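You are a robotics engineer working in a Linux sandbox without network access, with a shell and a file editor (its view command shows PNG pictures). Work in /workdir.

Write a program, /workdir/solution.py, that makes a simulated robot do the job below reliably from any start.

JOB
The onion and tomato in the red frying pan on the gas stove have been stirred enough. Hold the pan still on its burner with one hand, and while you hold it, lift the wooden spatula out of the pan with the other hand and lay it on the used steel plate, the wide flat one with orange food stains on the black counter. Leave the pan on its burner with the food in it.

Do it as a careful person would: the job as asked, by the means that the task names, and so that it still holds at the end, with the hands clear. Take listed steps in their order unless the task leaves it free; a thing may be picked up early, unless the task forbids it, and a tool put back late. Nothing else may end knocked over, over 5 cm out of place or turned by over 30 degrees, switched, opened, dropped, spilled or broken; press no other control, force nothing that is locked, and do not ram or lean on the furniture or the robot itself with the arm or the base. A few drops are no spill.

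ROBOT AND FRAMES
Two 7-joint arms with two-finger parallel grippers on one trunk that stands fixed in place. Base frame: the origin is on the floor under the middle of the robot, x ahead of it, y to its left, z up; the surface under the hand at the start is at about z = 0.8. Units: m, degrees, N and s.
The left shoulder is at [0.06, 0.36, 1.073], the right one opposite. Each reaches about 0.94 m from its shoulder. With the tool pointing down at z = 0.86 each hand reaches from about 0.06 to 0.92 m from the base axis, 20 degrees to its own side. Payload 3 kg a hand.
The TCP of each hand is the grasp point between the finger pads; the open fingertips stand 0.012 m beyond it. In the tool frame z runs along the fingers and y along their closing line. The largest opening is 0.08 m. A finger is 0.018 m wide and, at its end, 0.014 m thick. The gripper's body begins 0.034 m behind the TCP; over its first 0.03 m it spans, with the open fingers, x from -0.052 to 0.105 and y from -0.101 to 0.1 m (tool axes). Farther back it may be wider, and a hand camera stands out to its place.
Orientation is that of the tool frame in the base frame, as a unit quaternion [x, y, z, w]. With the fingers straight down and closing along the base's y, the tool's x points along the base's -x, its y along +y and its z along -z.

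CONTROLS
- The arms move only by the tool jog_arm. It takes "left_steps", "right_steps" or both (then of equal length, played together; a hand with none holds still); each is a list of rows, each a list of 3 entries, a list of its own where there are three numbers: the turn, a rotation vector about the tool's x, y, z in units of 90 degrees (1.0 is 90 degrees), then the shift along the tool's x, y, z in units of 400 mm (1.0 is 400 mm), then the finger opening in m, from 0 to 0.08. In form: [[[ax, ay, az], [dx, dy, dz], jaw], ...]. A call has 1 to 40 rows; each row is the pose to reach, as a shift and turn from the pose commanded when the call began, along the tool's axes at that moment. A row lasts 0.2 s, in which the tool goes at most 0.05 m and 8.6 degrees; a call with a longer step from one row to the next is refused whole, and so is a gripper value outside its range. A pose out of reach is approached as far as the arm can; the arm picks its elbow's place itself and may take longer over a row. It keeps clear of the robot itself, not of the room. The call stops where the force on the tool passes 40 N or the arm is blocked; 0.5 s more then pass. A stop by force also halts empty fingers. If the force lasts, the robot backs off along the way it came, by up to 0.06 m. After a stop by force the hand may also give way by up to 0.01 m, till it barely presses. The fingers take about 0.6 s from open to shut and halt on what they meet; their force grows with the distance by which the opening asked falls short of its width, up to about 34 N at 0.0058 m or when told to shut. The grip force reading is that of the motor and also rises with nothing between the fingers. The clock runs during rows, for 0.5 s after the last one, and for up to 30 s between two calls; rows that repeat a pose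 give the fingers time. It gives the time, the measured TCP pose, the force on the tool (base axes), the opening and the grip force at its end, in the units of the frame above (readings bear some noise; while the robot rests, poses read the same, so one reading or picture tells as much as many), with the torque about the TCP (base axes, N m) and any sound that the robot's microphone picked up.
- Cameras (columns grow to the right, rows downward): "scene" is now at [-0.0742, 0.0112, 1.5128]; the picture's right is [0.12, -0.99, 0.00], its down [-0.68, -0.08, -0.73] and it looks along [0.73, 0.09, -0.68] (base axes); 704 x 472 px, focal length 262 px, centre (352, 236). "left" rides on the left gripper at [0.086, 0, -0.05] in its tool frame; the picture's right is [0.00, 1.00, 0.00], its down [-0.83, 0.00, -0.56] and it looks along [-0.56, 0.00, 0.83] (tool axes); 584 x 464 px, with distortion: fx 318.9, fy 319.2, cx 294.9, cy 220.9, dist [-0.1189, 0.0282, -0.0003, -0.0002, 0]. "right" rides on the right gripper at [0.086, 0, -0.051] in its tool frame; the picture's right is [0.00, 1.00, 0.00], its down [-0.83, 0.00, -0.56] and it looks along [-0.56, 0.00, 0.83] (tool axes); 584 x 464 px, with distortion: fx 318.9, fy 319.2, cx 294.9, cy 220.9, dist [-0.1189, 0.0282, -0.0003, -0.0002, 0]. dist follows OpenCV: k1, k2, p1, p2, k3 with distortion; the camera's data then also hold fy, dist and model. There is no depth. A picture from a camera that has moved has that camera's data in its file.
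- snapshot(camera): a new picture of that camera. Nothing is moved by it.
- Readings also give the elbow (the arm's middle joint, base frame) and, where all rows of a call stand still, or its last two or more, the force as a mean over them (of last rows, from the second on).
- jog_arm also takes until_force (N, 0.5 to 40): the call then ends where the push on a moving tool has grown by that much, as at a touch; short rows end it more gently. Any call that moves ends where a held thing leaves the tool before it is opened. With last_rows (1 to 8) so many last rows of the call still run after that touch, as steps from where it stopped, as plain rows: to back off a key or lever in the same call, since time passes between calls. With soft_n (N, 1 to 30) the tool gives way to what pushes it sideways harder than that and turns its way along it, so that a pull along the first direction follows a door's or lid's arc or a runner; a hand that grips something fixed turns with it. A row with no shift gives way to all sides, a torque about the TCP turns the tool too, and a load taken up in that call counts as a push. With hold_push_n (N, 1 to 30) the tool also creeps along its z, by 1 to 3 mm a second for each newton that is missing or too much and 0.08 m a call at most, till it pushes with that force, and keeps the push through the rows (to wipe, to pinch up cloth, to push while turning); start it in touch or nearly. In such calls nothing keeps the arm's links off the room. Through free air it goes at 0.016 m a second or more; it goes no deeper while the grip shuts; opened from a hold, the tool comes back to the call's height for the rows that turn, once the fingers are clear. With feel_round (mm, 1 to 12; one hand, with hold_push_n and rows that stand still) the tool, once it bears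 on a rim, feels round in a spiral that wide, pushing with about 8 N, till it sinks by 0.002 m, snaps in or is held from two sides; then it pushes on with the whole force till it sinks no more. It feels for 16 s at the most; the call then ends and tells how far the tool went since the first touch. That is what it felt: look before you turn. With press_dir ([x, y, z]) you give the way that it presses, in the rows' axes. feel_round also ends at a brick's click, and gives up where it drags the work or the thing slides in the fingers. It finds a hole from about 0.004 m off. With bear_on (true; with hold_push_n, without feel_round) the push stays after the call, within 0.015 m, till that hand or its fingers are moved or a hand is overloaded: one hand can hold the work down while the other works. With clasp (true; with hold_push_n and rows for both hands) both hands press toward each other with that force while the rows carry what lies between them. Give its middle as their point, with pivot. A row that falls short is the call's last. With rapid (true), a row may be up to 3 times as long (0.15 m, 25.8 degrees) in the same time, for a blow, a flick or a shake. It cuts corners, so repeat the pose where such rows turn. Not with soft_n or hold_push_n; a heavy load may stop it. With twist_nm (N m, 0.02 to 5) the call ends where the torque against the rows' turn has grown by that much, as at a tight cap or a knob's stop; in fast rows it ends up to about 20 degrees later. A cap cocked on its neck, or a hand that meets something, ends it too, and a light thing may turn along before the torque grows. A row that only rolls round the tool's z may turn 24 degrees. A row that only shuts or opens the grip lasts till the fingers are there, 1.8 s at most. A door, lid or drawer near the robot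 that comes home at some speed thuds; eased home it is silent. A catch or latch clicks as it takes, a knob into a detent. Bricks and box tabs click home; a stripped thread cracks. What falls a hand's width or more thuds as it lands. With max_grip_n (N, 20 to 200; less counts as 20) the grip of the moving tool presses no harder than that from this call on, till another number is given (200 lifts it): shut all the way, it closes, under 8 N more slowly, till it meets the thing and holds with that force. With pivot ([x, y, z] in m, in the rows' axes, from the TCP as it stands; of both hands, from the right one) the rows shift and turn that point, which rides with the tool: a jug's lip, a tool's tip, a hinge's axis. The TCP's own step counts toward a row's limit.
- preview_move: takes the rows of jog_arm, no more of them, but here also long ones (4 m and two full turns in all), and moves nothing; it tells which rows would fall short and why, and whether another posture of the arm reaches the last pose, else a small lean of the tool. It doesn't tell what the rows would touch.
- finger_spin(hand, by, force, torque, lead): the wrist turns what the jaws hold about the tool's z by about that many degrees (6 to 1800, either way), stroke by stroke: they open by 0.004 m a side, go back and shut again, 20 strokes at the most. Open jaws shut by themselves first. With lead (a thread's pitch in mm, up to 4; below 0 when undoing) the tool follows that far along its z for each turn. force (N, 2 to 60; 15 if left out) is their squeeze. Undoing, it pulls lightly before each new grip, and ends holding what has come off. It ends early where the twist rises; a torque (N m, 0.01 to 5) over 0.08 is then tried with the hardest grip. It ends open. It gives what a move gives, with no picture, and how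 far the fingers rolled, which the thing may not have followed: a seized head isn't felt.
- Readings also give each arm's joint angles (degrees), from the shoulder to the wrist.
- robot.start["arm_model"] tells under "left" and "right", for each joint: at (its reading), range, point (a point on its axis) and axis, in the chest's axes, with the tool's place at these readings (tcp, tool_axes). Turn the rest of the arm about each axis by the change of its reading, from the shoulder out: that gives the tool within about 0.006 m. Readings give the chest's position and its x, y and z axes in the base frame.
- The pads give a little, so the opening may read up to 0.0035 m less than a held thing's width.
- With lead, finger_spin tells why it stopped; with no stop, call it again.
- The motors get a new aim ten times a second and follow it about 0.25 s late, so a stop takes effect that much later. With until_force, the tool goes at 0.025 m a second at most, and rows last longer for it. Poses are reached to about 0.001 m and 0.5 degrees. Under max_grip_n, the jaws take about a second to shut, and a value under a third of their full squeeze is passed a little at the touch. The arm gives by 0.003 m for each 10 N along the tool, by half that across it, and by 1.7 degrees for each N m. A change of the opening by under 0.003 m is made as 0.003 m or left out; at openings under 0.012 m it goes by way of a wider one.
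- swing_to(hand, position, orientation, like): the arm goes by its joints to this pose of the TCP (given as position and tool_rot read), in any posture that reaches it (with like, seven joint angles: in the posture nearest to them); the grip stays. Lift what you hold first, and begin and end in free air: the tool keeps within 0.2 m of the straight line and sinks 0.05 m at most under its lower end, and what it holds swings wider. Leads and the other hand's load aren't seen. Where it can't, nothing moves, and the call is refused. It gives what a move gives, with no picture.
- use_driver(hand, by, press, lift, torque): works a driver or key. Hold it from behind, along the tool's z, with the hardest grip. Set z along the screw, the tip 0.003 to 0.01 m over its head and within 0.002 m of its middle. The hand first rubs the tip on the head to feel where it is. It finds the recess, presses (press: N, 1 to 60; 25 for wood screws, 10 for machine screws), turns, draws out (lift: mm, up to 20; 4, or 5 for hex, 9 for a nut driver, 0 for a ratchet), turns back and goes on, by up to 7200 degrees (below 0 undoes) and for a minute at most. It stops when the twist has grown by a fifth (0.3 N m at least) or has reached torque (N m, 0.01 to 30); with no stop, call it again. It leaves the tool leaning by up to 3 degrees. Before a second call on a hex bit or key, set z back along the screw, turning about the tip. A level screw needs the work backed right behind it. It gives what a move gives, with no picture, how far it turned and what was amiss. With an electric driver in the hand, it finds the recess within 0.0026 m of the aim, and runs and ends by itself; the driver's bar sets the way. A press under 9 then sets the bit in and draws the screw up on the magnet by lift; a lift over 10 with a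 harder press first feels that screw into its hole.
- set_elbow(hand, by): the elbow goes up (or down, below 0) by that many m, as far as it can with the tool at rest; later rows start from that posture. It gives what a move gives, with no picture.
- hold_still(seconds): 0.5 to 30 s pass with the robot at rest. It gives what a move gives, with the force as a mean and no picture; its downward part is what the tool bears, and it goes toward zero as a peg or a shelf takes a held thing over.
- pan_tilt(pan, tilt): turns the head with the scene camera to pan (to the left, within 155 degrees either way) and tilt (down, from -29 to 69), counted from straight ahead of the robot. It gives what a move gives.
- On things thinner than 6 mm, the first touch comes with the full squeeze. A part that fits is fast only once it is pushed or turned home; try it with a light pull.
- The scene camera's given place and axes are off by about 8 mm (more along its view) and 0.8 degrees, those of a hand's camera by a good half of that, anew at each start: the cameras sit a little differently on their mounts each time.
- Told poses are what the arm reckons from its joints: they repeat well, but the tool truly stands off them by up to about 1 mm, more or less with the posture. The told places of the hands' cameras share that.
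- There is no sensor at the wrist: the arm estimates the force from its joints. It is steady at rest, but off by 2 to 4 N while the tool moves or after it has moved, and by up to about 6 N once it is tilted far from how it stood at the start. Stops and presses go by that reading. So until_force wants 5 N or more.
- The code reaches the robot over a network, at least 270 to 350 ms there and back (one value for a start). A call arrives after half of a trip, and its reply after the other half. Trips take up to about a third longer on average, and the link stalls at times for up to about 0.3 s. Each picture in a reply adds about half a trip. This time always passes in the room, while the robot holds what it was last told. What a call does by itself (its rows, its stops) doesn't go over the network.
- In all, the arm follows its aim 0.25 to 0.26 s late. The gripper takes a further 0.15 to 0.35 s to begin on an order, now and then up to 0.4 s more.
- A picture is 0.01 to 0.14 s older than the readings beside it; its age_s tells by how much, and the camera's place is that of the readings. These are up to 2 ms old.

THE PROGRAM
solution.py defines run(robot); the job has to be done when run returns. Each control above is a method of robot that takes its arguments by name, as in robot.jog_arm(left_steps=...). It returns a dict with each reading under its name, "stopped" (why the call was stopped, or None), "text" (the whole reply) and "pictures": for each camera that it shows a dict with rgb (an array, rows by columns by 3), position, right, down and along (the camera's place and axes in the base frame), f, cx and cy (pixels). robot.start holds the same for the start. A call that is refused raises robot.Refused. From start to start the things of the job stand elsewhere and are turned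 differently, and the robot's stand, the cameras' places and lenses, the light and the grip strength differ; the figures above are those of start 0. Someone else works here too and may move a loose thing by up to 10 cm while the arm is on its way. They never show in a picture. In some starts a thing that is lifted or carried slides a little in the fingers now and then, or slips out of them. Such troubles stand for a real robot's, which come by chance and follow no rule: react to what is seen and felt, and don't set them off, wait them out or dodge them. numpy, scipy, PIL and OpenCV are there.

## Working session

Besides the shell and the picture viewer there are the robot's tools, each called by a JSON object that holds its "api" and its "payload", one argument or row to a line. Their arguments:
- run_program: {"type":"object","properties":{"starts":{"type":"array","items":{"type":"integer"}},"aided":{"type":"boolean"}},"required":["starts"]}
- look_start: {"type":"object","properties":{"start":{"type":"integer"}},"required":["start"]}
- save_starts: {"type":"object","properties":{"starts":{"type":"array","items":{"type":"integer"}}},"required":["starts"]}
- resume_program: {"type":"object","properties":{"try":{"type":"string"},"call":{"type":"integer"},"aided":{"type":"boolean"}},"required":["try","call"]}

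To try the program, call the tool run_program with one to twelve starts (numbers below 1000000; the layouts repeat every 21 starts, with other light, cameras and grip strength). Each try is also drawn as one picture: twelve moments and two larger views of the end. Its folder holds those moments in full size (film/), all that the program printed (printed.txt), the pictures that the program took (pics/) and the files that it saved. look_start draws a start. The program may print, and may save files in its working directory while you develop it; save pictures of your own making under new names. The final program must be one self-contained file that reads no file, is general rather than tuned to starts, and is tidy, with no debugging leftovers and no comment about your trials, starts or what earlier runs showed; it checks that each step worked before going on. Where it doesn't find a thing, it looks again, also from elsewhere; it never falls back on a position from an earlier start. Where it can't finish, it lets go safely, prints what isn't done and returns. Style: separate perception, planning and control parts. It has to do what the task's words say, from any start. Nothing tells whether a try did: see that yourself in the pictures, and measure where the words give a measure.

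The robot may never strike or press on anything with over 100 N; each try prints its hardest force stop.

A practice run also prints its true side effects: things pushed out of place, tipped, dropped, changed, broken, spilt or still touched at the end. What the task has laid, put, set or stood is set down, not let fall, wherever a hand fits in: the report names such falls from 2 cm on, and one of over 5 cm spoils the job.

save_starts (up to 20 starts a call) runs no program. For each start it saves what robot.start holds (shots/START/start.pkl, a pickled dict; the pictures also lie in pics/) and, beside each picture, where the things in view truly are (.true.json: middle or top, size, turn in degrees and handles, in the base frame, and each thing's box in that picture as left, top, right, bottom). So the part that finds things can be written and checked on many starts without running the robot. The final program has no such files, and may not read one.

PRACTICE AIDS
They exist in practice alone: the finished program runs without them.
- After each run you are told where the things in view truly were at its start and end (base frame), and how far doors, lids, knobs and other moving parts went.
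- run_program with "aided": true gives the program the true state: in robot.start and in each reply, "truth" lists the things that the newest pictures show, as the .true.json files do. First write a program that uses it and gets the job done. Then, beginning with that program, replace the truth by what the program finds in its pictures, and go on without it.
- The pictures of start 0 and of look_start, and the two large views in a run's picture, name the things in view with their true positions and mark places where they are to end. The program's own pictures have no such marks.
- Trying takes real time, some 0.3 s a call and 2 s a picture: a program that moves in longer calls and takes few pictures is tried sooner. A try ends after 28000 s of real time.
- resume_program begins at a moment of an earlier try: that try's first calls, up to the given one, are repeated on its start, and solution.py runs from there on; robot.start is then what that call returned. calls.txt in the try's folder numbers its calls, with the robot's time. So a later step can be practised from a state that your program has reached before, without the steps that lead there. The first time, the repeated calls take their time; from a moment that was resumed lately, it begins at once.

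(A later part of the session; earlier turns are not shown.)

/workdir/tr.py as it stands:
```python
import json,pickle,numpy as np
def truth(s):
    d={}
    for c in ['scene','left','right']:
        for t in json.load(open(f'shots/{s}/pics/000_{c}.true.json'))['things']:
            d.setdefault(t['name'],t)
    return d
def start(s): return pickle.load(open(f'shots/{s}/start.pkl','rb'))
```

View /workdir/view/scene0.png

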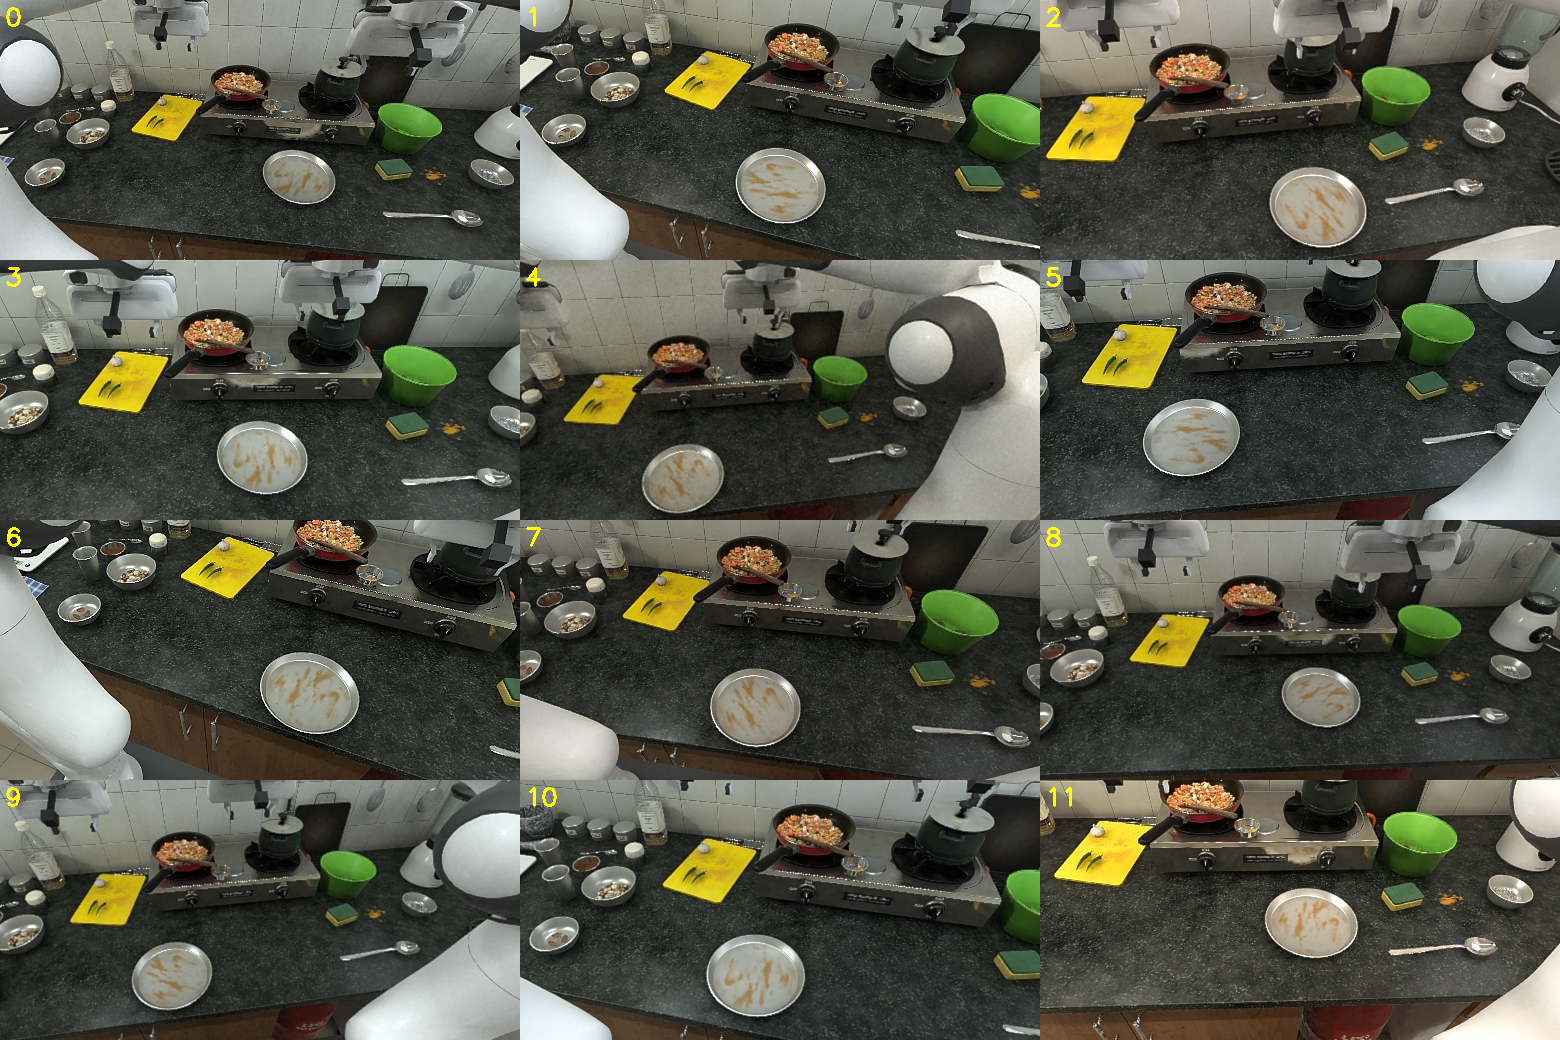

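View /workdir/view/scene1.png

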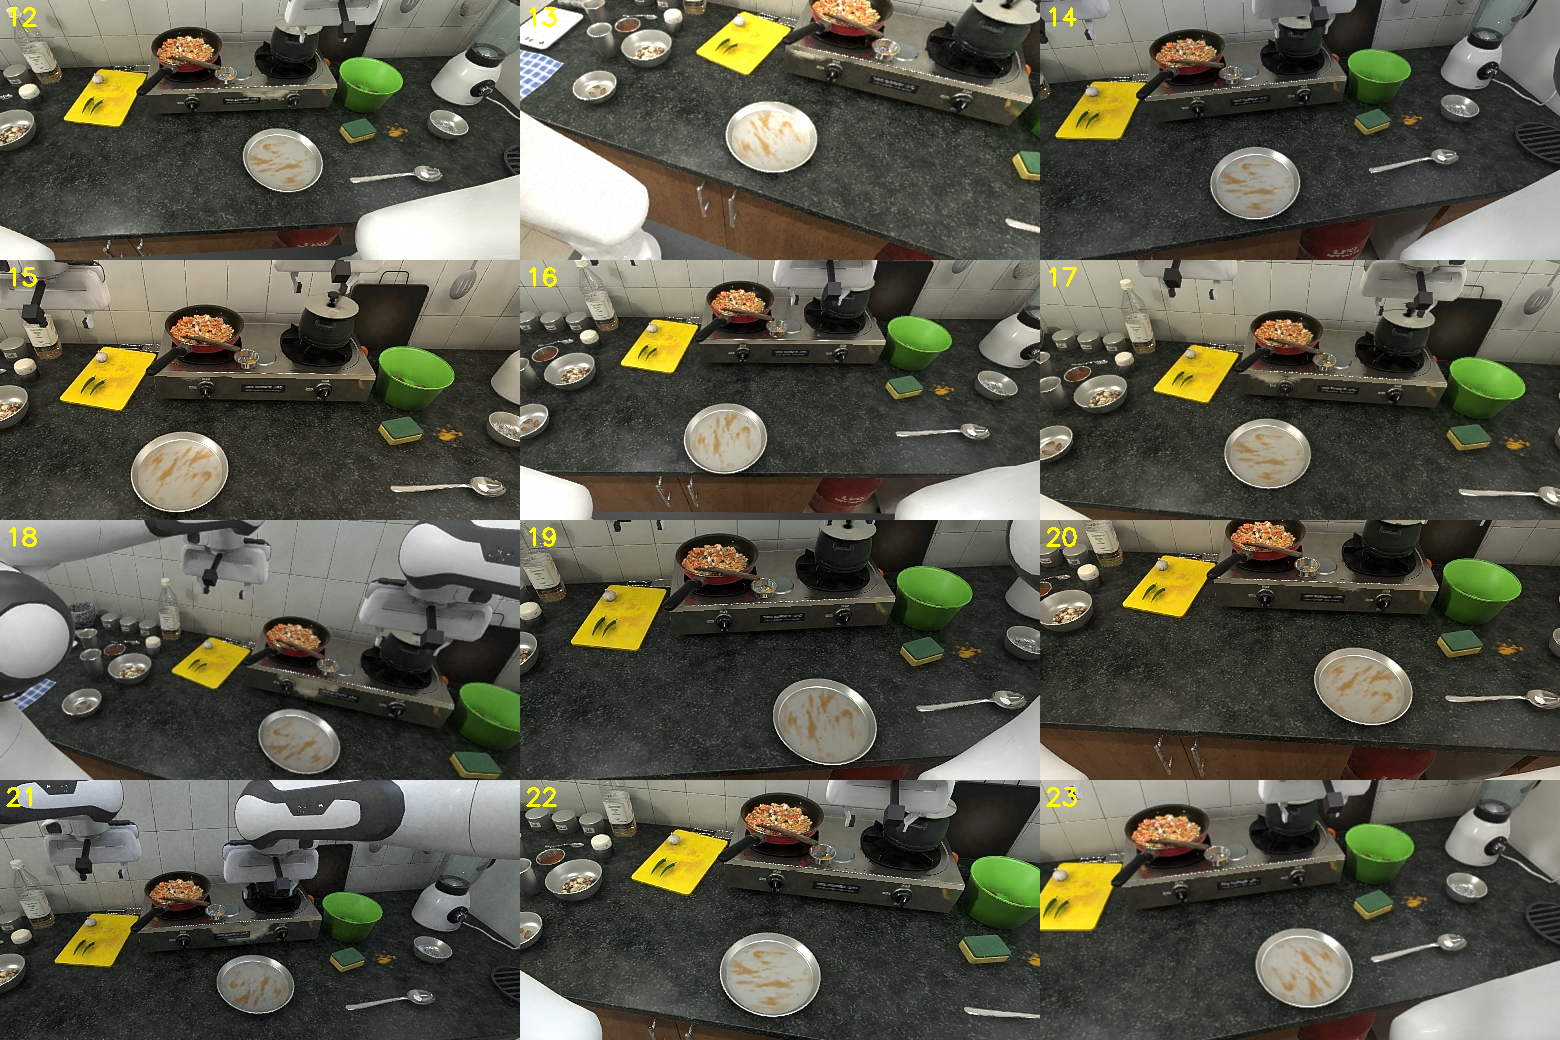

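```bash
cd /workdir; cat > ctl.py <<'E'
import numpy as np, pickle
from scipy.spatial.transform import Rotation as Rot
def unit(v): v=np.asarray(v,float); return v/np.linalg.norm(v)
def frame(yaw,pitch=0,roll=0):
    # fingers down, camera side toward -heading; pitch>0: fingers point ahead
    return Rot.from_euler('z',yaw,degrees=True)*Rot.from_euler('y',-pitch,degrees=True)*Rot.from_euler('x',roll,degrees=True)*Rot.from_quat([0,1,0,0])
class C:
    def __init__(s,robot):
        s.r=robot; s.last=robot.start; s.jaw={'left':0.08,'right':0.08}; s.log=[]
    def pose(s,h): return np.array(s.last[h+'_position']),Rot.from_quat(s.last[h+'_tool_rot'])
    def rows(s,h,p,R,step=0.04,jaw=None,n=None):
        p0,R0=s.pose(h); d=R0.inv().apply(np.array(p)-p0); w=(R0.inv()*R).as_rotvec(degrees=True)
        if jaw is not None: s.jaw[h]=jaw
        n=n or max(1,int(np.ceil(max(np.linalg.norm(d)/step,np.linalg.norm(w)/7.5))))
        return [[(w*k/n/90).tolist(),(d*k/n/0.4).tolist(),s.jaw[h]] for k in range(1,n+1)]
    def go(s,h,p,R,step=0.04,jaw=None,n=None,**kw):
        s.last=s.r.jog_arm(**{h+'_steps':s.rows(h,p,R,step,jaw,n)},**kw)
        q,Q=s.pose(h)
        print(h,'t',s.last['t'],'err',np.round(q-p,4),round(np.degrees((Q.inv()*R).magnitude()),1),'stop',s.last['stopped'],'pics',list(s.last.get('pictures',{})),'F',s.last[h+'_wrist_force'],'open',s.last[h+'_opening'],s.last[h+'_grip_force'],s.last[h+'_joint angles'])
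        return s.last
    def snap(s,c):
        r=s.r.snapshot(camera=c); s.log.append((c,r)); return r
    def save(s,name): pickle.dump(s.log,open(name,'wb'))
E
cat ctl.py > solution.py; cat >> solution.py <<'E'
def run(robot):
    c=C(robot)
    T={t['name']:t for t in robot.start['truth']} if isinstance(robot.start['truth'],list) else robot.start['truth']
    print(T.keys())
    ph=np.array(T['red frying pan']['handles'][0]); sh=np.array(T['wooden spatula']['handles'][0])
    r=c.go('left',ph+[-0.05,0.2,0.2],frame(0)); print(r['text'])
    for d,yaw in [([-0.03,-0.03,0.2],0),([-0.03,-0.03,0.12],39),([0,0,0.06],39),([0.03,-0.08,0.12],39)]:
        c.go('right',sh+d,frame(yaw)); r=c.snap('right')
    print(r['text'])
    c.go('right',sh+[-0.15,-0.25,0.2],frame(0))
    for d,yaw,pi in [([-0.03,0.0,0.2],0,0),([-0.03,0.014,0.12],-25,0),([-0.03,0.014,0.06],-25,0),([-0.06,0.028,0.06],-25,30)]:
        c.go('left',ph+d,frame(yaw,pi)); r=c.snap('left')
    c.snap('scene')
    c.save('log.pkl')
E
```

```text
(no output)
```

{"api": "run_program", "payload": {
  "starts": [0],
  "aided": true
}}

```text
start 0: the program ran to its end; ended at 23 s after 19 calls; force stops 0; side effects: none; picture: runs/003_start0/film.png
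truly, at the start (base frame, m): red frying pan middle [0.799, 0.096, 0.978], turned 155.0 degrees; wooden spatula middle [0.774, 0.039, 0.995], turned 39.0 degrees; used steel plate middle [0.547, -0.168, 0.811], turned -33.0 degrees; left burner knob middle [0.707, 0.05, 0.868], turned to 0.0 degrees (shut 0.0, open 180.0); steel pot lid middle [0.874, -0.307, 1.074], turned -90.0 degrees; right burner knob middle [0.707, -0.294, 0.868], turned to 0.0 degrees (shut 0.0, open 180.0); pan support middle [0.876, 0.054, 0.932], turned -90.0 degrees; black cooking pot middle [0.874, -0.307, 1.002], turned -20.0 degrees; small steel bowl middle [0.771, -0.066, 0.933], turned -90.0 degrees; chilli middle [0.78, 0.4, 0.816], turned -20.0 degrees
truly, at the end (base frame, m): red frying pan middle [0.799, 0.096, 0.978], turned 155.0 degrees; wooden spatula middle [0.774, 0.039, 0.995], turned 39.0 degrees; used steel plate middle [0.547, -0.168, 0.811], turned -33.0 degrees; left burner knob middle [0.707, 0.05, 0.868], turned to 0.0 degrees (shut 0.0, open 180.0); small steel bowl middle [0.771, -0.066, 0.933], turned -90.0 degrees; pan support middle [0.876, 0.054, 0.932], turned -90.0 degrees; steel pot lid middle [0.874, -0.307, 1.074], turned -90.0 degrees; chilli middle [0.78, 0.4, 0.816], turned -20.0 degrees; right burner knob middle [0.707, -0.294, 0.868], turned to 0.0 degrees (shut 0.0, open 180.0); black cooking pot middle [0.874, -0.307, 1.002], turned -20.0 degrees; yellow chopping board middle [0.85, 0.374, 0.804], turned -102.0 degrees; chilli middle [0.795, 0.435, 0.816], turned -14.0 degrees; brass burner cap middle [0.876, -0.29, 0.933], turned -90.0 degrees; pan support middle [0.876, -0.29, 0.932], turned -90.0 degrees
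truly, parts that move: left burner knob turns from 0 (shut) to 180 (open) degrees: 0 at the start, 0 to 0 on the way, 0 at the end; right burner knob turns from 0 (shut) to 180 (open) degrees: 0 at the start, 0 to 0 on the way, 0 at the end
dict_keys(['red frying pan', 'wooden spatula', 'used steel plate', 'left burner knob', 'steel pot lid', 'right burner knob', 'pan support', 'black cooking pot', 'small steel bowl', 'chilli'])
left t 1.3 err [ 0.0003 -0.0001  0.0002] 0.2 stop None pics [] F [0.6, -1.4, 1.9] open 0.0801 0.1 [1.0, 1.0, -0.3, 98.9, 0.2, 80.2, 0.6]
t: 1.3
left_position: [0.6283, 0.3519, 1.1962]
left_tool_rot: [0.001, 1.0, -0.001, 0.0]
left_wrist_force: [0.6, -1.4, 1.9]
left_ft_torque: [0.07, 0.12, 0.03]
left_opening: 0.0801
left_grip_force: 0.1
left_joint angles: [1.0, 1.0, -0.3, 98.9, 0.2, 80.2, 0.6]
left_elbow: [0.148, 0.3589, 1.388]
right_position: [0.5126, -0.2849, 1.233]
right_tool_rot: [0.0, 1.0, 0.0, 0.0]
right_wrist_force: [0.0, -0.8, -0.4]
right_ft_torque: [0.08, -0.04, 0.06]
right_opening: 0.0801
right_grip_force: 0.1
right_joint angles: [4.1, -18.2, 4.5, 114.2, 1.4, 83.9, 8.2]
right_elbow: [0.0389, -0.3548, 1.3992]
left joints allow a turn about the tool's z of: [210.0, -110.0]
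chest position: [-0.0, -0.0001, 1.073]
chest axes: [[1.0, 0.0, -0.0001], [0.0, 1.0, 0.0002], [0.0001, -0.0002, 1.0]]
head pan, tilt: [7.1, 43.0]
right t 4.2 err [-0.0003  0.0013  0.0004] 0.2 stop None pics [] F [0.0, -1.4, 1.5] open 0.0801 0.1 [23.2, 46.3, 13.7, 27.5, -10.3, 106.5, 29.7]
right t 6.8 err [-0.0004 -0.0006 -0.0001] 0.4 stop None pics [] F [0.0, 0.6, 0.1] open 0.0801 0.0 [14.2, 34.3, 20.9, 62.0, -11.7, 85.9, -6.4]
right t 8.8 err [ 0.0006 -0.0005  0.0006] 0.2 stop None pics [] F [-0.7, -1.2, 0.3] open 0.0801 0.0 [18.0, 45.4, 19.5, 52.2, -13.7, 84.1, -5.5]
right t 10.8 err [-0.0007  0.0002 -0.0007] 0.3 stop None pics [] F [0.6, 1.1, 0.3] open 0.0801 0.0 [14.1, 46.8, 18.2, 40.4, -12.9, 93.9, -13.1]
taken
right t 13.6 err [ 0.0003 -0.0006  0.001 ] 0.1 stop None pics [] F [0.8, 1.2, 0.5] open 0.0801 0.0 [-1.7, -6.2, 13.0, 104.3, 1.4, 81.8, 11.1]
left t 15.6 err [-0.001  -0.0001  0.0007] 0.1 stop None pics [] F [1.5, 0.9, 1.1] open 0.0801 0.1 [12.0, 11.7, 8.6, 85.0, -1.9, 83.5, 20.7]
left t 17.8 err [ 0.0003 -0.0006 -0.0001] 0.1 stop None pics [] F [-0.1, 0.1, 2.4] open 0.0801 0.2 [9.5, 11.1, 9.7, 97.6, -2.1, 71.3, -5.4]
left t 19.5 err [0.0003 0.0001 0.    ] 0.4 stop None pics [] F [-0.1, -0.8, -0.5] open 0.0801 0.0 [9.3, 13.1, 9.6, 103.8, -2.1, 63.1, -5.3]
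left t 21.7 err [0.0002 0.0006 0.0004] 0.2 stop None pics [] F [2.4, -0.1, 0.4] open 0.0801 0.1 [8.1, -2.4, 10.1, 135.0, 11.9, 17.9, -17.1]
```

```bash
cd /workdir; ls runs/003_start0 runs/003_start0/*/; cat runs/003_start0/calls.txt; cat > sheet.py <<'E'
import sys,glob,cv2,numpy as np
def sheet(files,out,cols=3,size=(584,464)):
    ims=[]
    for f in files:
        im=cv2.resize(cv2.imread(f),size,interpolation=cv2.INTER_AREA) if isinstance(f,str) else cv2.resize(f,size,interpolation=cv2.INTER_AREA)
        if isinstance(f,str): cv2.putText(im,'/'.join(f.split('/')[-3:]).replace('/pics',''),(3,15),0,0.5,(0,255,255),1)
        ims.append(im)
    while len(ims)%cols: ims.append(np.zeros_like(ims[0]))
    cv2.imwrite(out,np.vstack([np.hstack(ims[i:i+cols]) for i in range(0,len(ims),cols)]))
if __name__=='__main__': sheet(sys.argv[2:],sys.argv[1])
E
python3 sheet.py view/a.png $(ls runs/003_start0/pics/*.png | grep -v 000_)
```

```text
runs/003_start0:
calls.txt
film
film.png
log.pkl
pics
printed.txt
solution.py

runs/003_start0/film/:
00_0s.png
01_0s.png
02_7s.png
03_7s.png
04_14s.png
05_14s.png
06_20s.png
07_20s.png
08_23s.png
09_23s.png
10_23s.png
11_23s.png

runs/003_start0/pics/:
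000_left.json
000_left.png
000_right.json
000_right.png
000_scene.json
000_scene.png
003_right.json
003_right.png
006_right.json
006_right.png
008_right.json
008_right.png
010_right.json
010_right.png
014_left.json
014_left.png
016_left.json
016_left.png
019_left.json
019_left.png
021_left.json
021_left.png
022_scene.json
022_scene.png
1 1.3 s jog_arm
2 4.2 s jog_arm
3 4.6 s snapshot
4 6.8 s jog_arm
5 7.1 s snapshot
6 8.8 s jog_arm
7 9.1 s snapshot
8 10.8 s jog_arm
9 11.1 s snapshot
10 13.6 s jog_arm
11 15.6 s jog_arm
12 15.9 s snapshot
13 17.8 s jog_arm
14 18.1 s snapshot
15 19.5 s jog_arm
16 19.9 s snapshot
17 21.7 s jog_arm
18 22.1 s snapshot
19 22.6 s snapshot
```

View /workdir/view/a.png

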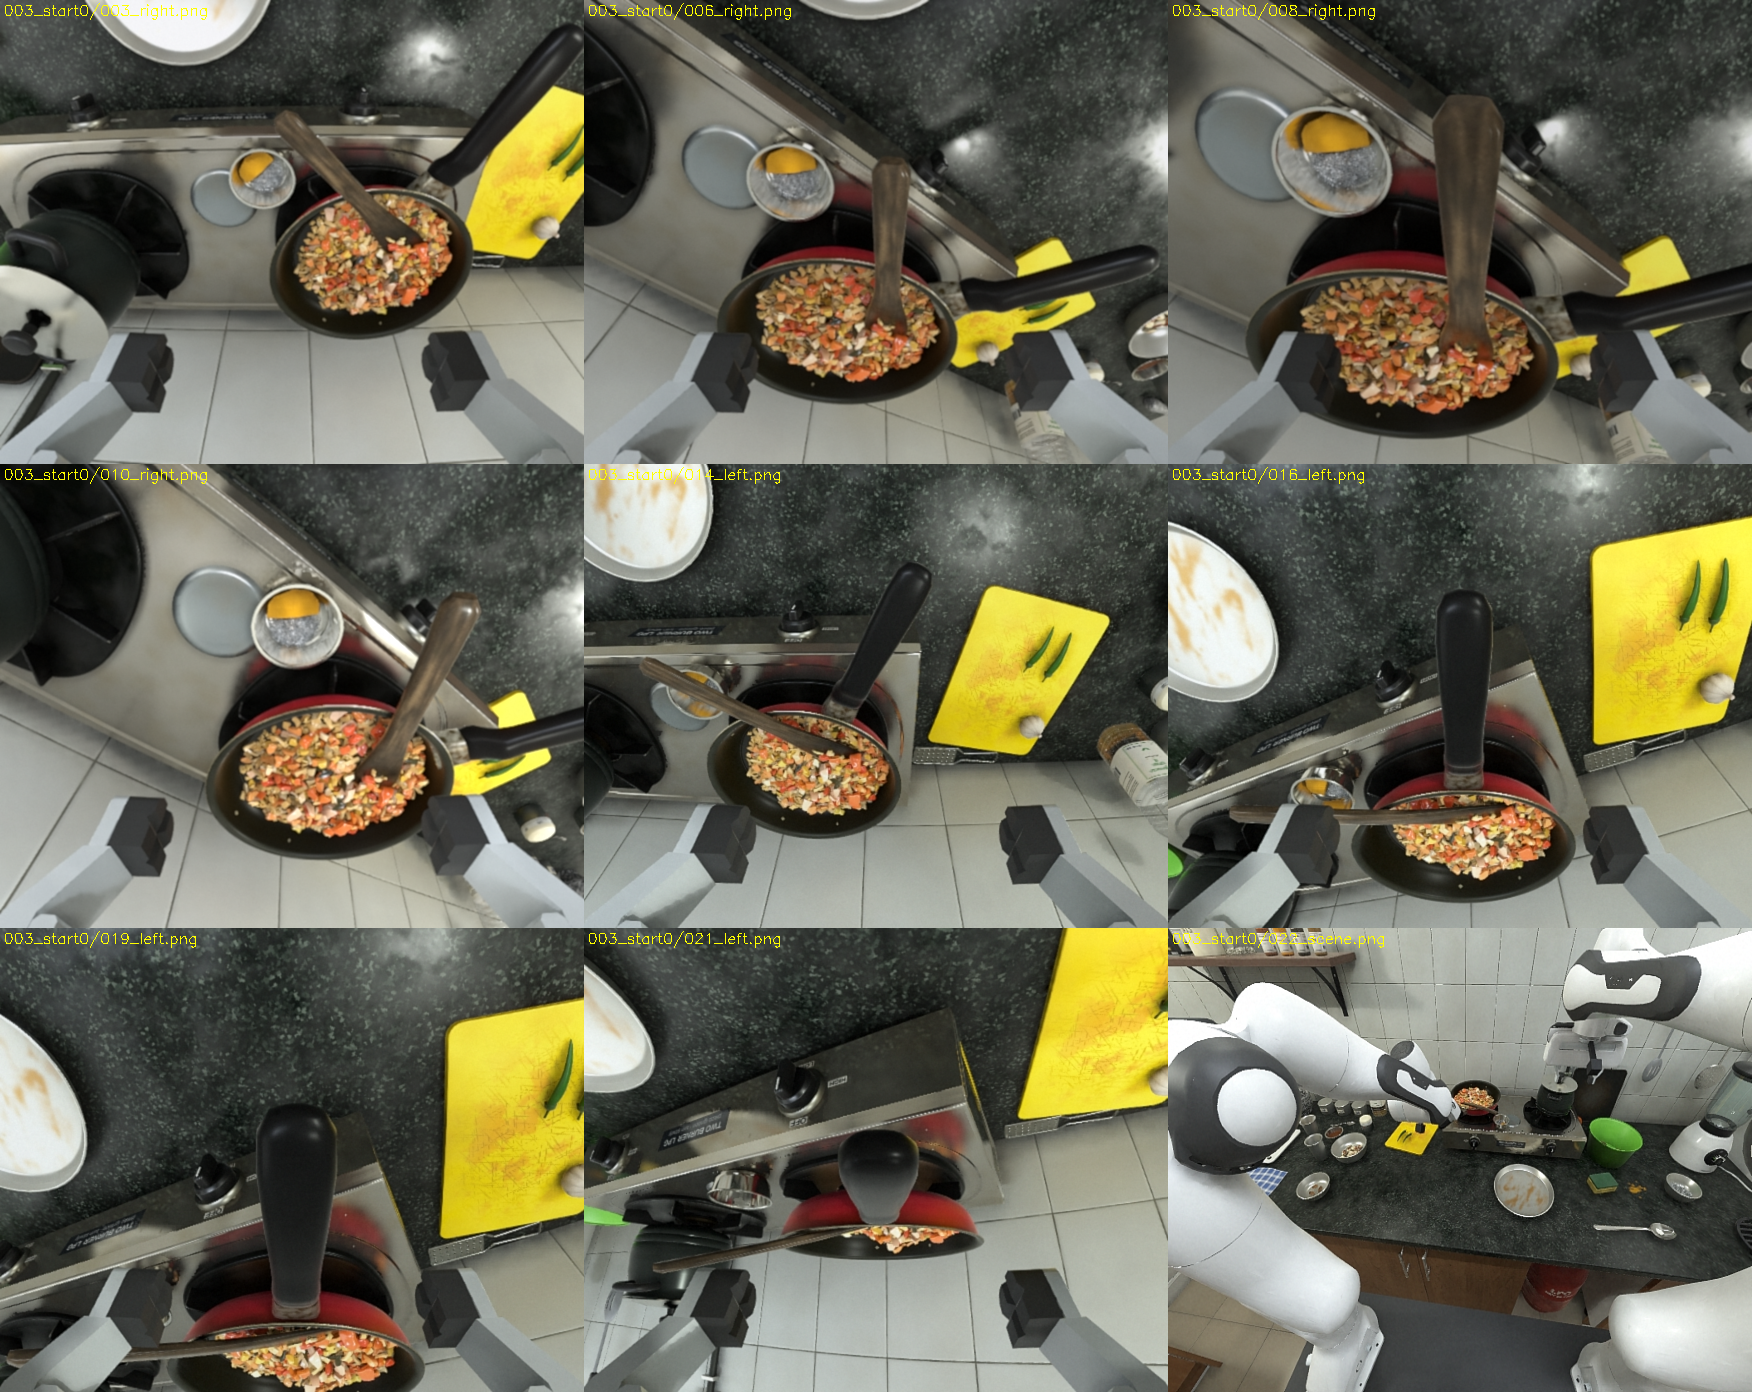

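View /workdir/runs/003_start0/film.png

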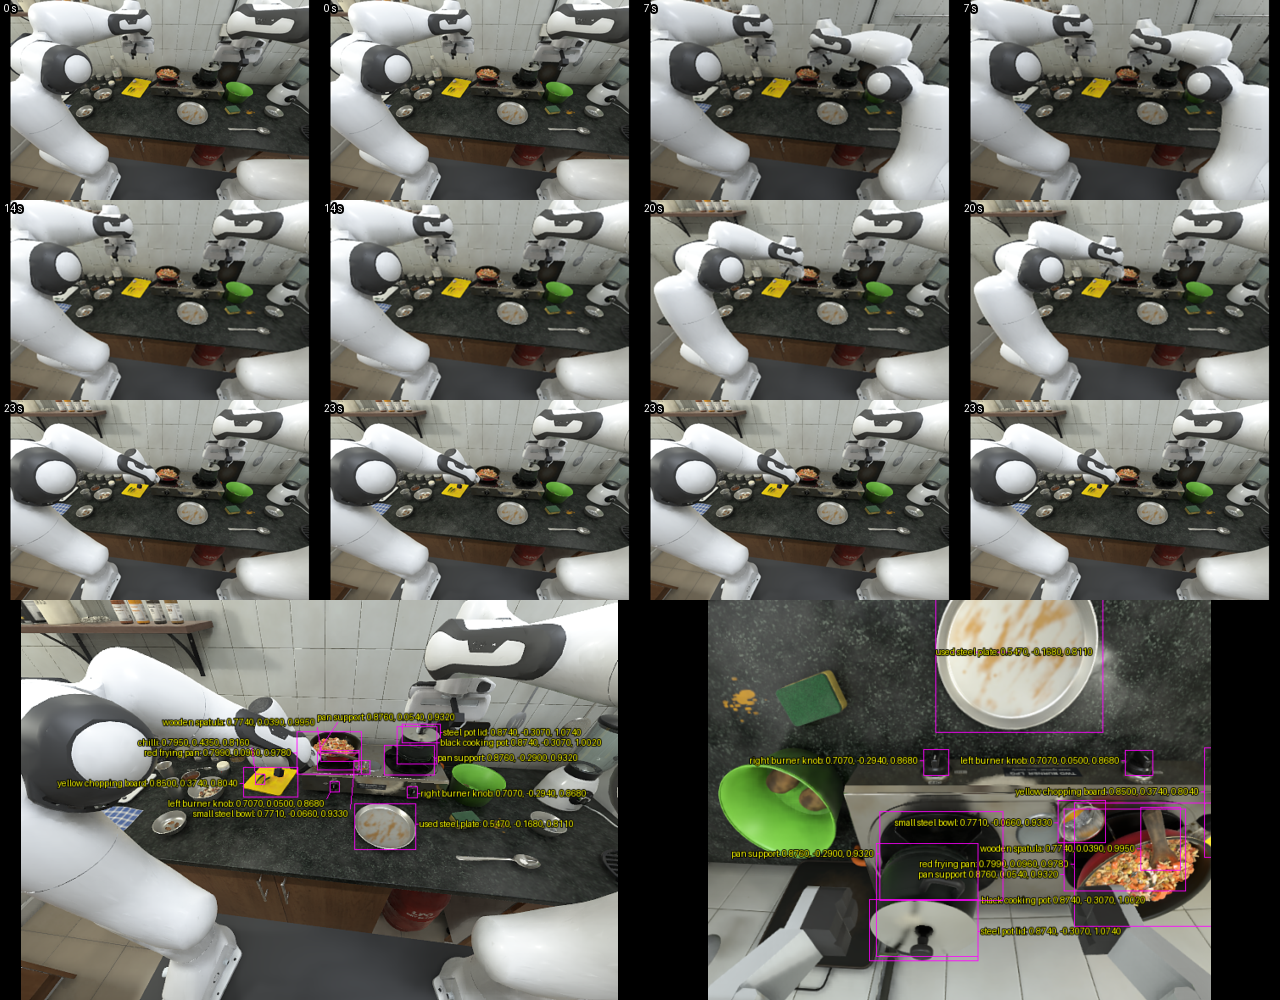

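```bash
cd /workdir; python3 -c "
from tr import *
import cv2
from scipy.spatial.transform import Rotation as Rot
ims=[]
for s in range(8):
  st=start(s)
  for h in ['left','right']:
    p=st['pictures'][h]; R=Rot.from_quat(st[h+'_tool_rot']).inv()
    print(s,h,np.round(R.apply(p['position']-st[h+'_position']),4),np.round(R.apply(p['along']),4),np.round(R.apply(p['right']),4),p['f'],p['fy'],p['cx'],p['cy'],p['dist'],p['rgb'].shape)
    ims.append(cv2.resize(p['rgb'][-180:,:],(584,180)))
  p=st['pictures']['scene']; print('   ',p['f'],p['rgb'].shape,p['position'],p.keys())
g=np.vstack([np.hstack(ims[i*2:i*2+2]) for i in range(8)])
cv2.imwrite('view/a.png',g[...,::-1])
im=cv2.imread('runs/003_start0/pics/003_right.png')
cv2.imwrite('view/b.png',np.hstack([cv2.resize(im[310:,0:200],None,fx=4,fy=4,interpolation=cv2.INTER_CUBIC),cv2.resize(im[310:,384:],None,fx=4,fy=4,interpolation=cv2.INTER_CUBIC)]))
"
```

```text
0 left [ 0.086  -0.0002 -0.0505] [-5.626e-01 -7.000e-04  8.267e-01] [0.e+00 1.e+00 7.e-04] 318.9 319.2 294.9 220.9 [-0.1189  0.0282 -0.0003 -0.0002  0.    ] (464, 584, 3)
0 right [ 0.0853 -0.0007 -0.0496] [-5.620e-01 -6.000e-04  8.271e-01] [6.0e-04 1.0e+00 1.2e-03] 318.9 319.2 294.9 220.9 [-0.1189  0.0282 -0.0003 -0.0002  0.    ] (464, 584, 3)
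    262.4 (472, 704, 3) [-0.0742  0.0112  1.5128] dict_keys(['position', 'right', 'down', 'along', 'f', 'cx', 'cy', 'age_s', 'rgb'])
1 left [ 0.0863 -0.0001 -0.0503] [-0.5628  0.0016  0.8266] [-3.0e-04  1.0e+00 -2.1e-03] 318.9 319.2 294.9 220.9 [-0.1189  0.0282 -0.0003 -0.0002  0.    ] (464, 584, 3)
1 right [ 0.0855 -0.0001 -0.0497] [-0.562   0.0015  0.8271] [ 4.0e-04  1.0e+00 -1.5e-03] 318.9 319.2 294.9 220.9 [-0.1189  0.0282 -0.0003 -0.0002  0.    ] (464, 584, 3)
    299.5 (472, 704, 3) [-0.0822  0.0218  1.5035] dict_keys(['position', 'right', 'down', 'along', 'f', 'cx', 'cy', 'age_s', 'rgb'])
2 left [ 0.0862  0.     -0.0507] [-5.620e-01 -1.000e-04  8.272e-01] [-0.0018  1.     -0.0011] 318.9 319.2 294.9 220.9 [-0.1189  0.0282 -0.0003 -0.0002  0.    ] (464, 584, 3)
2 right [ 0.0856 -0.0003 -0.0497] [-5.625e-01  6.000e-04  8.268e-01] [-3.e-04  1.e+00 -1.e-03] 318.9 319.2 294.9 220.9 [-0.1189  0.0282 -0.0003 -0.0002  0.    ] (464, 584, 3)
    331.2 (472, 704, 3) [-0.0756 -0.0145  1.5112] dict_keys(['position', 'right', 'down', 'along', 'f', 'cx', 'cy', 'age_s', 'rgb'])
3 left [ 0.0862  0.     -0.0506] [-5.621e-01 -5.000e-04  8.270e-01] [-4.e-04  1.e+00  2.e-04] 318.9 319.2 294.9 220.9 [-0.1189  0.0282 -0.0003 -0.0002  0.    ] (464, 584, 3)
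3 right [ 0.0866 -0.001  -0.0492] [-5.634e-01 -2.000e-04  8.262e-01] [-1.1e-03  1.0e+00 -5.0e-04] 318.9 319.2 294.9 220.9 [-0.1189  0.0282 -0.0003 -0.0002  0.    ] (464, 584, 3)
    318.4 (472, 704, 3) [-7.3600e-02 -1.3000e-03  1.5126e+00] dict_keys(['position', 'right', 'down', 'along', 'f', 'cx', 'cy', 'age_s', 'rgb'])
4 left [ 0.0864 -0.0001 -0.0506] [-5.615e-01 -5.000e-04  8.274e-01] [-9.e-04  1.e+00  0.e+00] 318.9 319.2 294.9 220.9 [-0.1189  0.0282 -0.0003 -0.0002  0.    ] (464, 584, 3)
4 right [ 0.0867 -0.0009 -0.0494] [-5.617e-01 -3.000e-04  8.273e-01] [-8.e-04  1.e+00 -1.e-04] 318.9 319.2 294.9 220.9 [-0.1189  0.0282 -0.0003 -0.0002  0.    ] (464, 584, 3)
    270.9 (472, 704, 3) [-0.0729 -0.0117  1.5151] dict_keys(['position', 'right', 'down', 'along', 'f', 'cx', 'cy', 'age_s', 'rgb'])
5 left [ 0.0863  0.0002 -0.0507] [-5.619e-01 -1.000e-04  8.273e-01] [-2.e-04  1.e+00 -2.e-04] 318.9 319.2 294.9 220.9 [-0.1189  0.0282 -0.0003 -0.0002  0.    ] (464, 584, 3)
5 right [ 0.0856 -0.0003 -0.0495] [-5.626e-01  2.000e-04  8.267e-01] [4.e-04 1.e+00 0.e+00] 318.9 319.2 294.9 220.9 [-0.1189  0.0282 -0.0003 -0.0002  0.    ] (464, 584, 3)
    333.8 (472, 704, 3) [-0.0792 -0.0087  1.5041] dict_keys(['position', 'right', 'down', 'along', 'f', 'cx', 'cy', 'age_s', 'rgb'])
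6 left [ 0.0861  0.     -0.0505] [-0.5629  0.      0.8266] [4.e-04 1.e+00 2.e-04] 318.9 319.2 294.9 220.9 [-0.1189  0.0282 -0.0003 -0.0002  0.    ] (464, 584, 3)
6 right [ 0.0868  0.0005 -0.0493] [-5.633e-01  5.000e-04  8.263e-01] [ 1.e-04  1.e+00 -5.e-04] 318.9 319.2 294.9 220.9 [-0.1189  0.0282 -0.0003 -0.0002  0.    ] (464, 584, 3)
    330.2 (472, 704, 3) [-0.0876  0.0302  1.4999] dict_keys(['position', 'right', 'down', 'along', 'f', 'cx', 'cy', 'age_s', 'rgb'])
7 left [ 0.0865  0.0003 -0.0505] [-0.5622 -0.0013  0.8271] [2.0e-04 1.0e+00 1.8e-03] 318.9 319.2 294.9 220.9 [-0.1189  0.0282 -0.0003 -0.0002  0.    ] (464, 584, 3)
7 right [ 0.0867 -0.0007 -0.0498] [-0.5624 -0.      0.8269] [8.e-04 1.e+00 7.e-04] 318.9 319.2 294.9 220.9 [-0.1189  0.0282 -0.0003 -0.0002  0.    ] (464, 584, 3)
    289.3 (472, 704, 3) [-0.0826  0.0129  1.5003] dict_keys(['position', 'right', 'down', 'along', 'f', 'cx', 'cy', 'age_s', 'rgb'])
```

View /workdir/view/a.png

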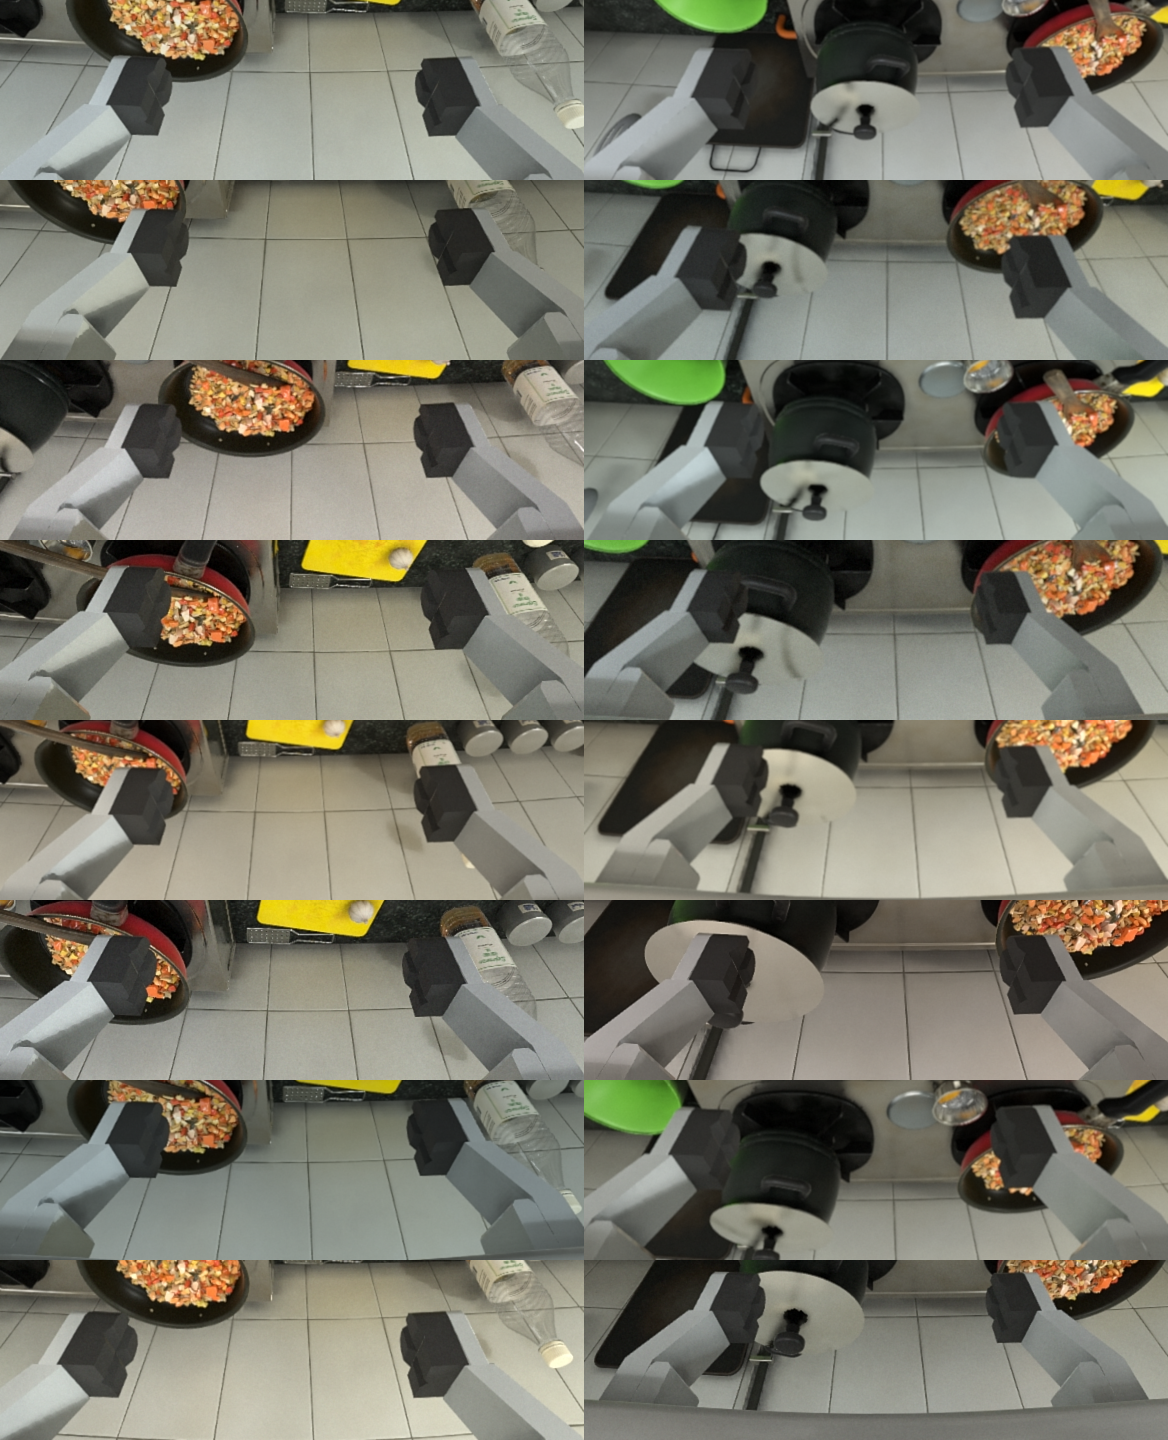

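View /workdir/view/b.png

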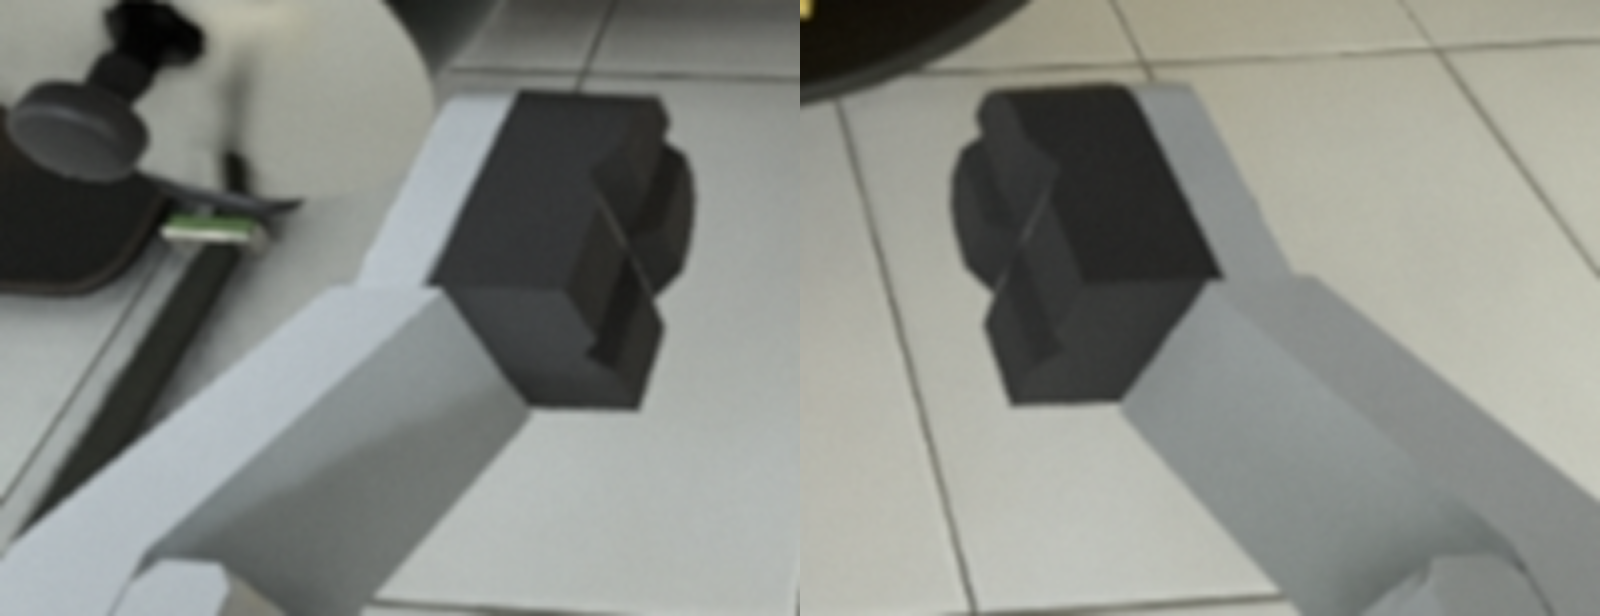

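```bash
cd /workdir; cat > aided.py <<'E'
def hd(a): return np.array([np.cos(np.radians(a)),np.sin(np.radians(a)),0])
Z=np.array([0,0,1.])
def run(robot):
    c=C(robot); T={}
    def upd(r):
        for t in r.get('truth',[]): T[t['name']]=t
    def snap(cam):
        r=c.snap(cam); upd(r)
        s={t['name']:t for t in r['truth']}
        print('  snap',cam,[(n[-7:],s[n]['centre'],s[n]['yaw'],s[n]['tilt']) for n in ['red frying pan','wooden spatula','used steel plate'] if n in s])
    upd(robot.start); c.log.append(('start',robot.start))
    def panh():
        p=T['red frying pan']; return np.array(p['handles'][0])+0.04*hd(p['yaw'])+0.003*Z,p['yaw']-180
    def spat():
        s=T['wooden spatula']; d=np.array(s['handles'][0])-s['centre']; d=unit(d)
        return np.array(s['centre'])+0.10*d, np.degrees(np.arctan2(-d[1],-d[0]))
    g,y=panh()
    c.go('left',g+[0,0,0.2]+0.03*hd(y),frame(y)); snap('left')
    c.go('left',g+[0,0,0.12]+0.05*hd(y)+0.07*hd(y+90),frame(y)); snap('left')
    c.go('left',g+[0,0,0.10]+0.02*hd(y),frame(y,5)); snap('left')
    g,y=panh(); R=frame(y,30)
    c.go('left',g-0.05*R.apply(Z),R); snap('left')
    c.go('left',g,R,step=0.015); snap('left')
    c.go('left',g,R,jaw=0,n=5); snap('left')
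    g,y=spat(); R=frame(y)
    c.go('right',g+[0,0,0.14]+0.02*hd(y)-0.08*hd(y+90),frame(y-10)); snap('right')
    c.go('right',g+[0,0,0.10]+0.0*hd(y),R); snap('right')
    g,y=spat(); R=frame(y)
    c.go('right',g+[0,0,0.045],R); snap('right')
    c.go('right',g+0.003*Z,R,step=0.015); snap('right')
    r=c.go('right',g+0.003*Z,R,jaw=0,n=5); snap('right'); print(r['text'])
    c.go('right',g-0.02*hd(y)+0.03*Z,R,step=0.008); snap('right')
    c.go('right',g-0.05*hd(y)+0.10*Z,R,step=0.02); snap('right'); snap('scene')
    y2=70
    pl=np.array(T['used steel plate']['centre'])
    p=pl-0.14*hd(y2); p[2]=1.11
    c.go('right',p,frame(y2),step=0.03); snap('right')
    p[2]=0.95
    c.go('right',p,frame(y2,14),step=0.03); snap('right'); snap('scene')
    pl=np.array(T['used steel plate']['centre'])
    p=pl-0.14*hd(y2); p[2]=0.86
    c.go('right',p,frame(y2,14),step=0.02); snap('right')
    p[2]=0.834
    c.go('right',p,frame(y2,14),step=0.005,until_force=6); snap('right')
    c.go('right',p,frame(y2,14),jaw=0.05,n=4); snap('right')
    c.go('right',p+0.12*Z,frame(y2),step=0.03); snap('right')
    g,R=c.pose('left')
    c.go('left',g,R,jaw=0.08,n=4)
    c.go('left',g-0.12*R.apply(Z),R); snap('left'); snap('scene')
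    c.save('log.pkl')
E
cat ctl.py aided.py > solution.py
```

```text
(no output)
```

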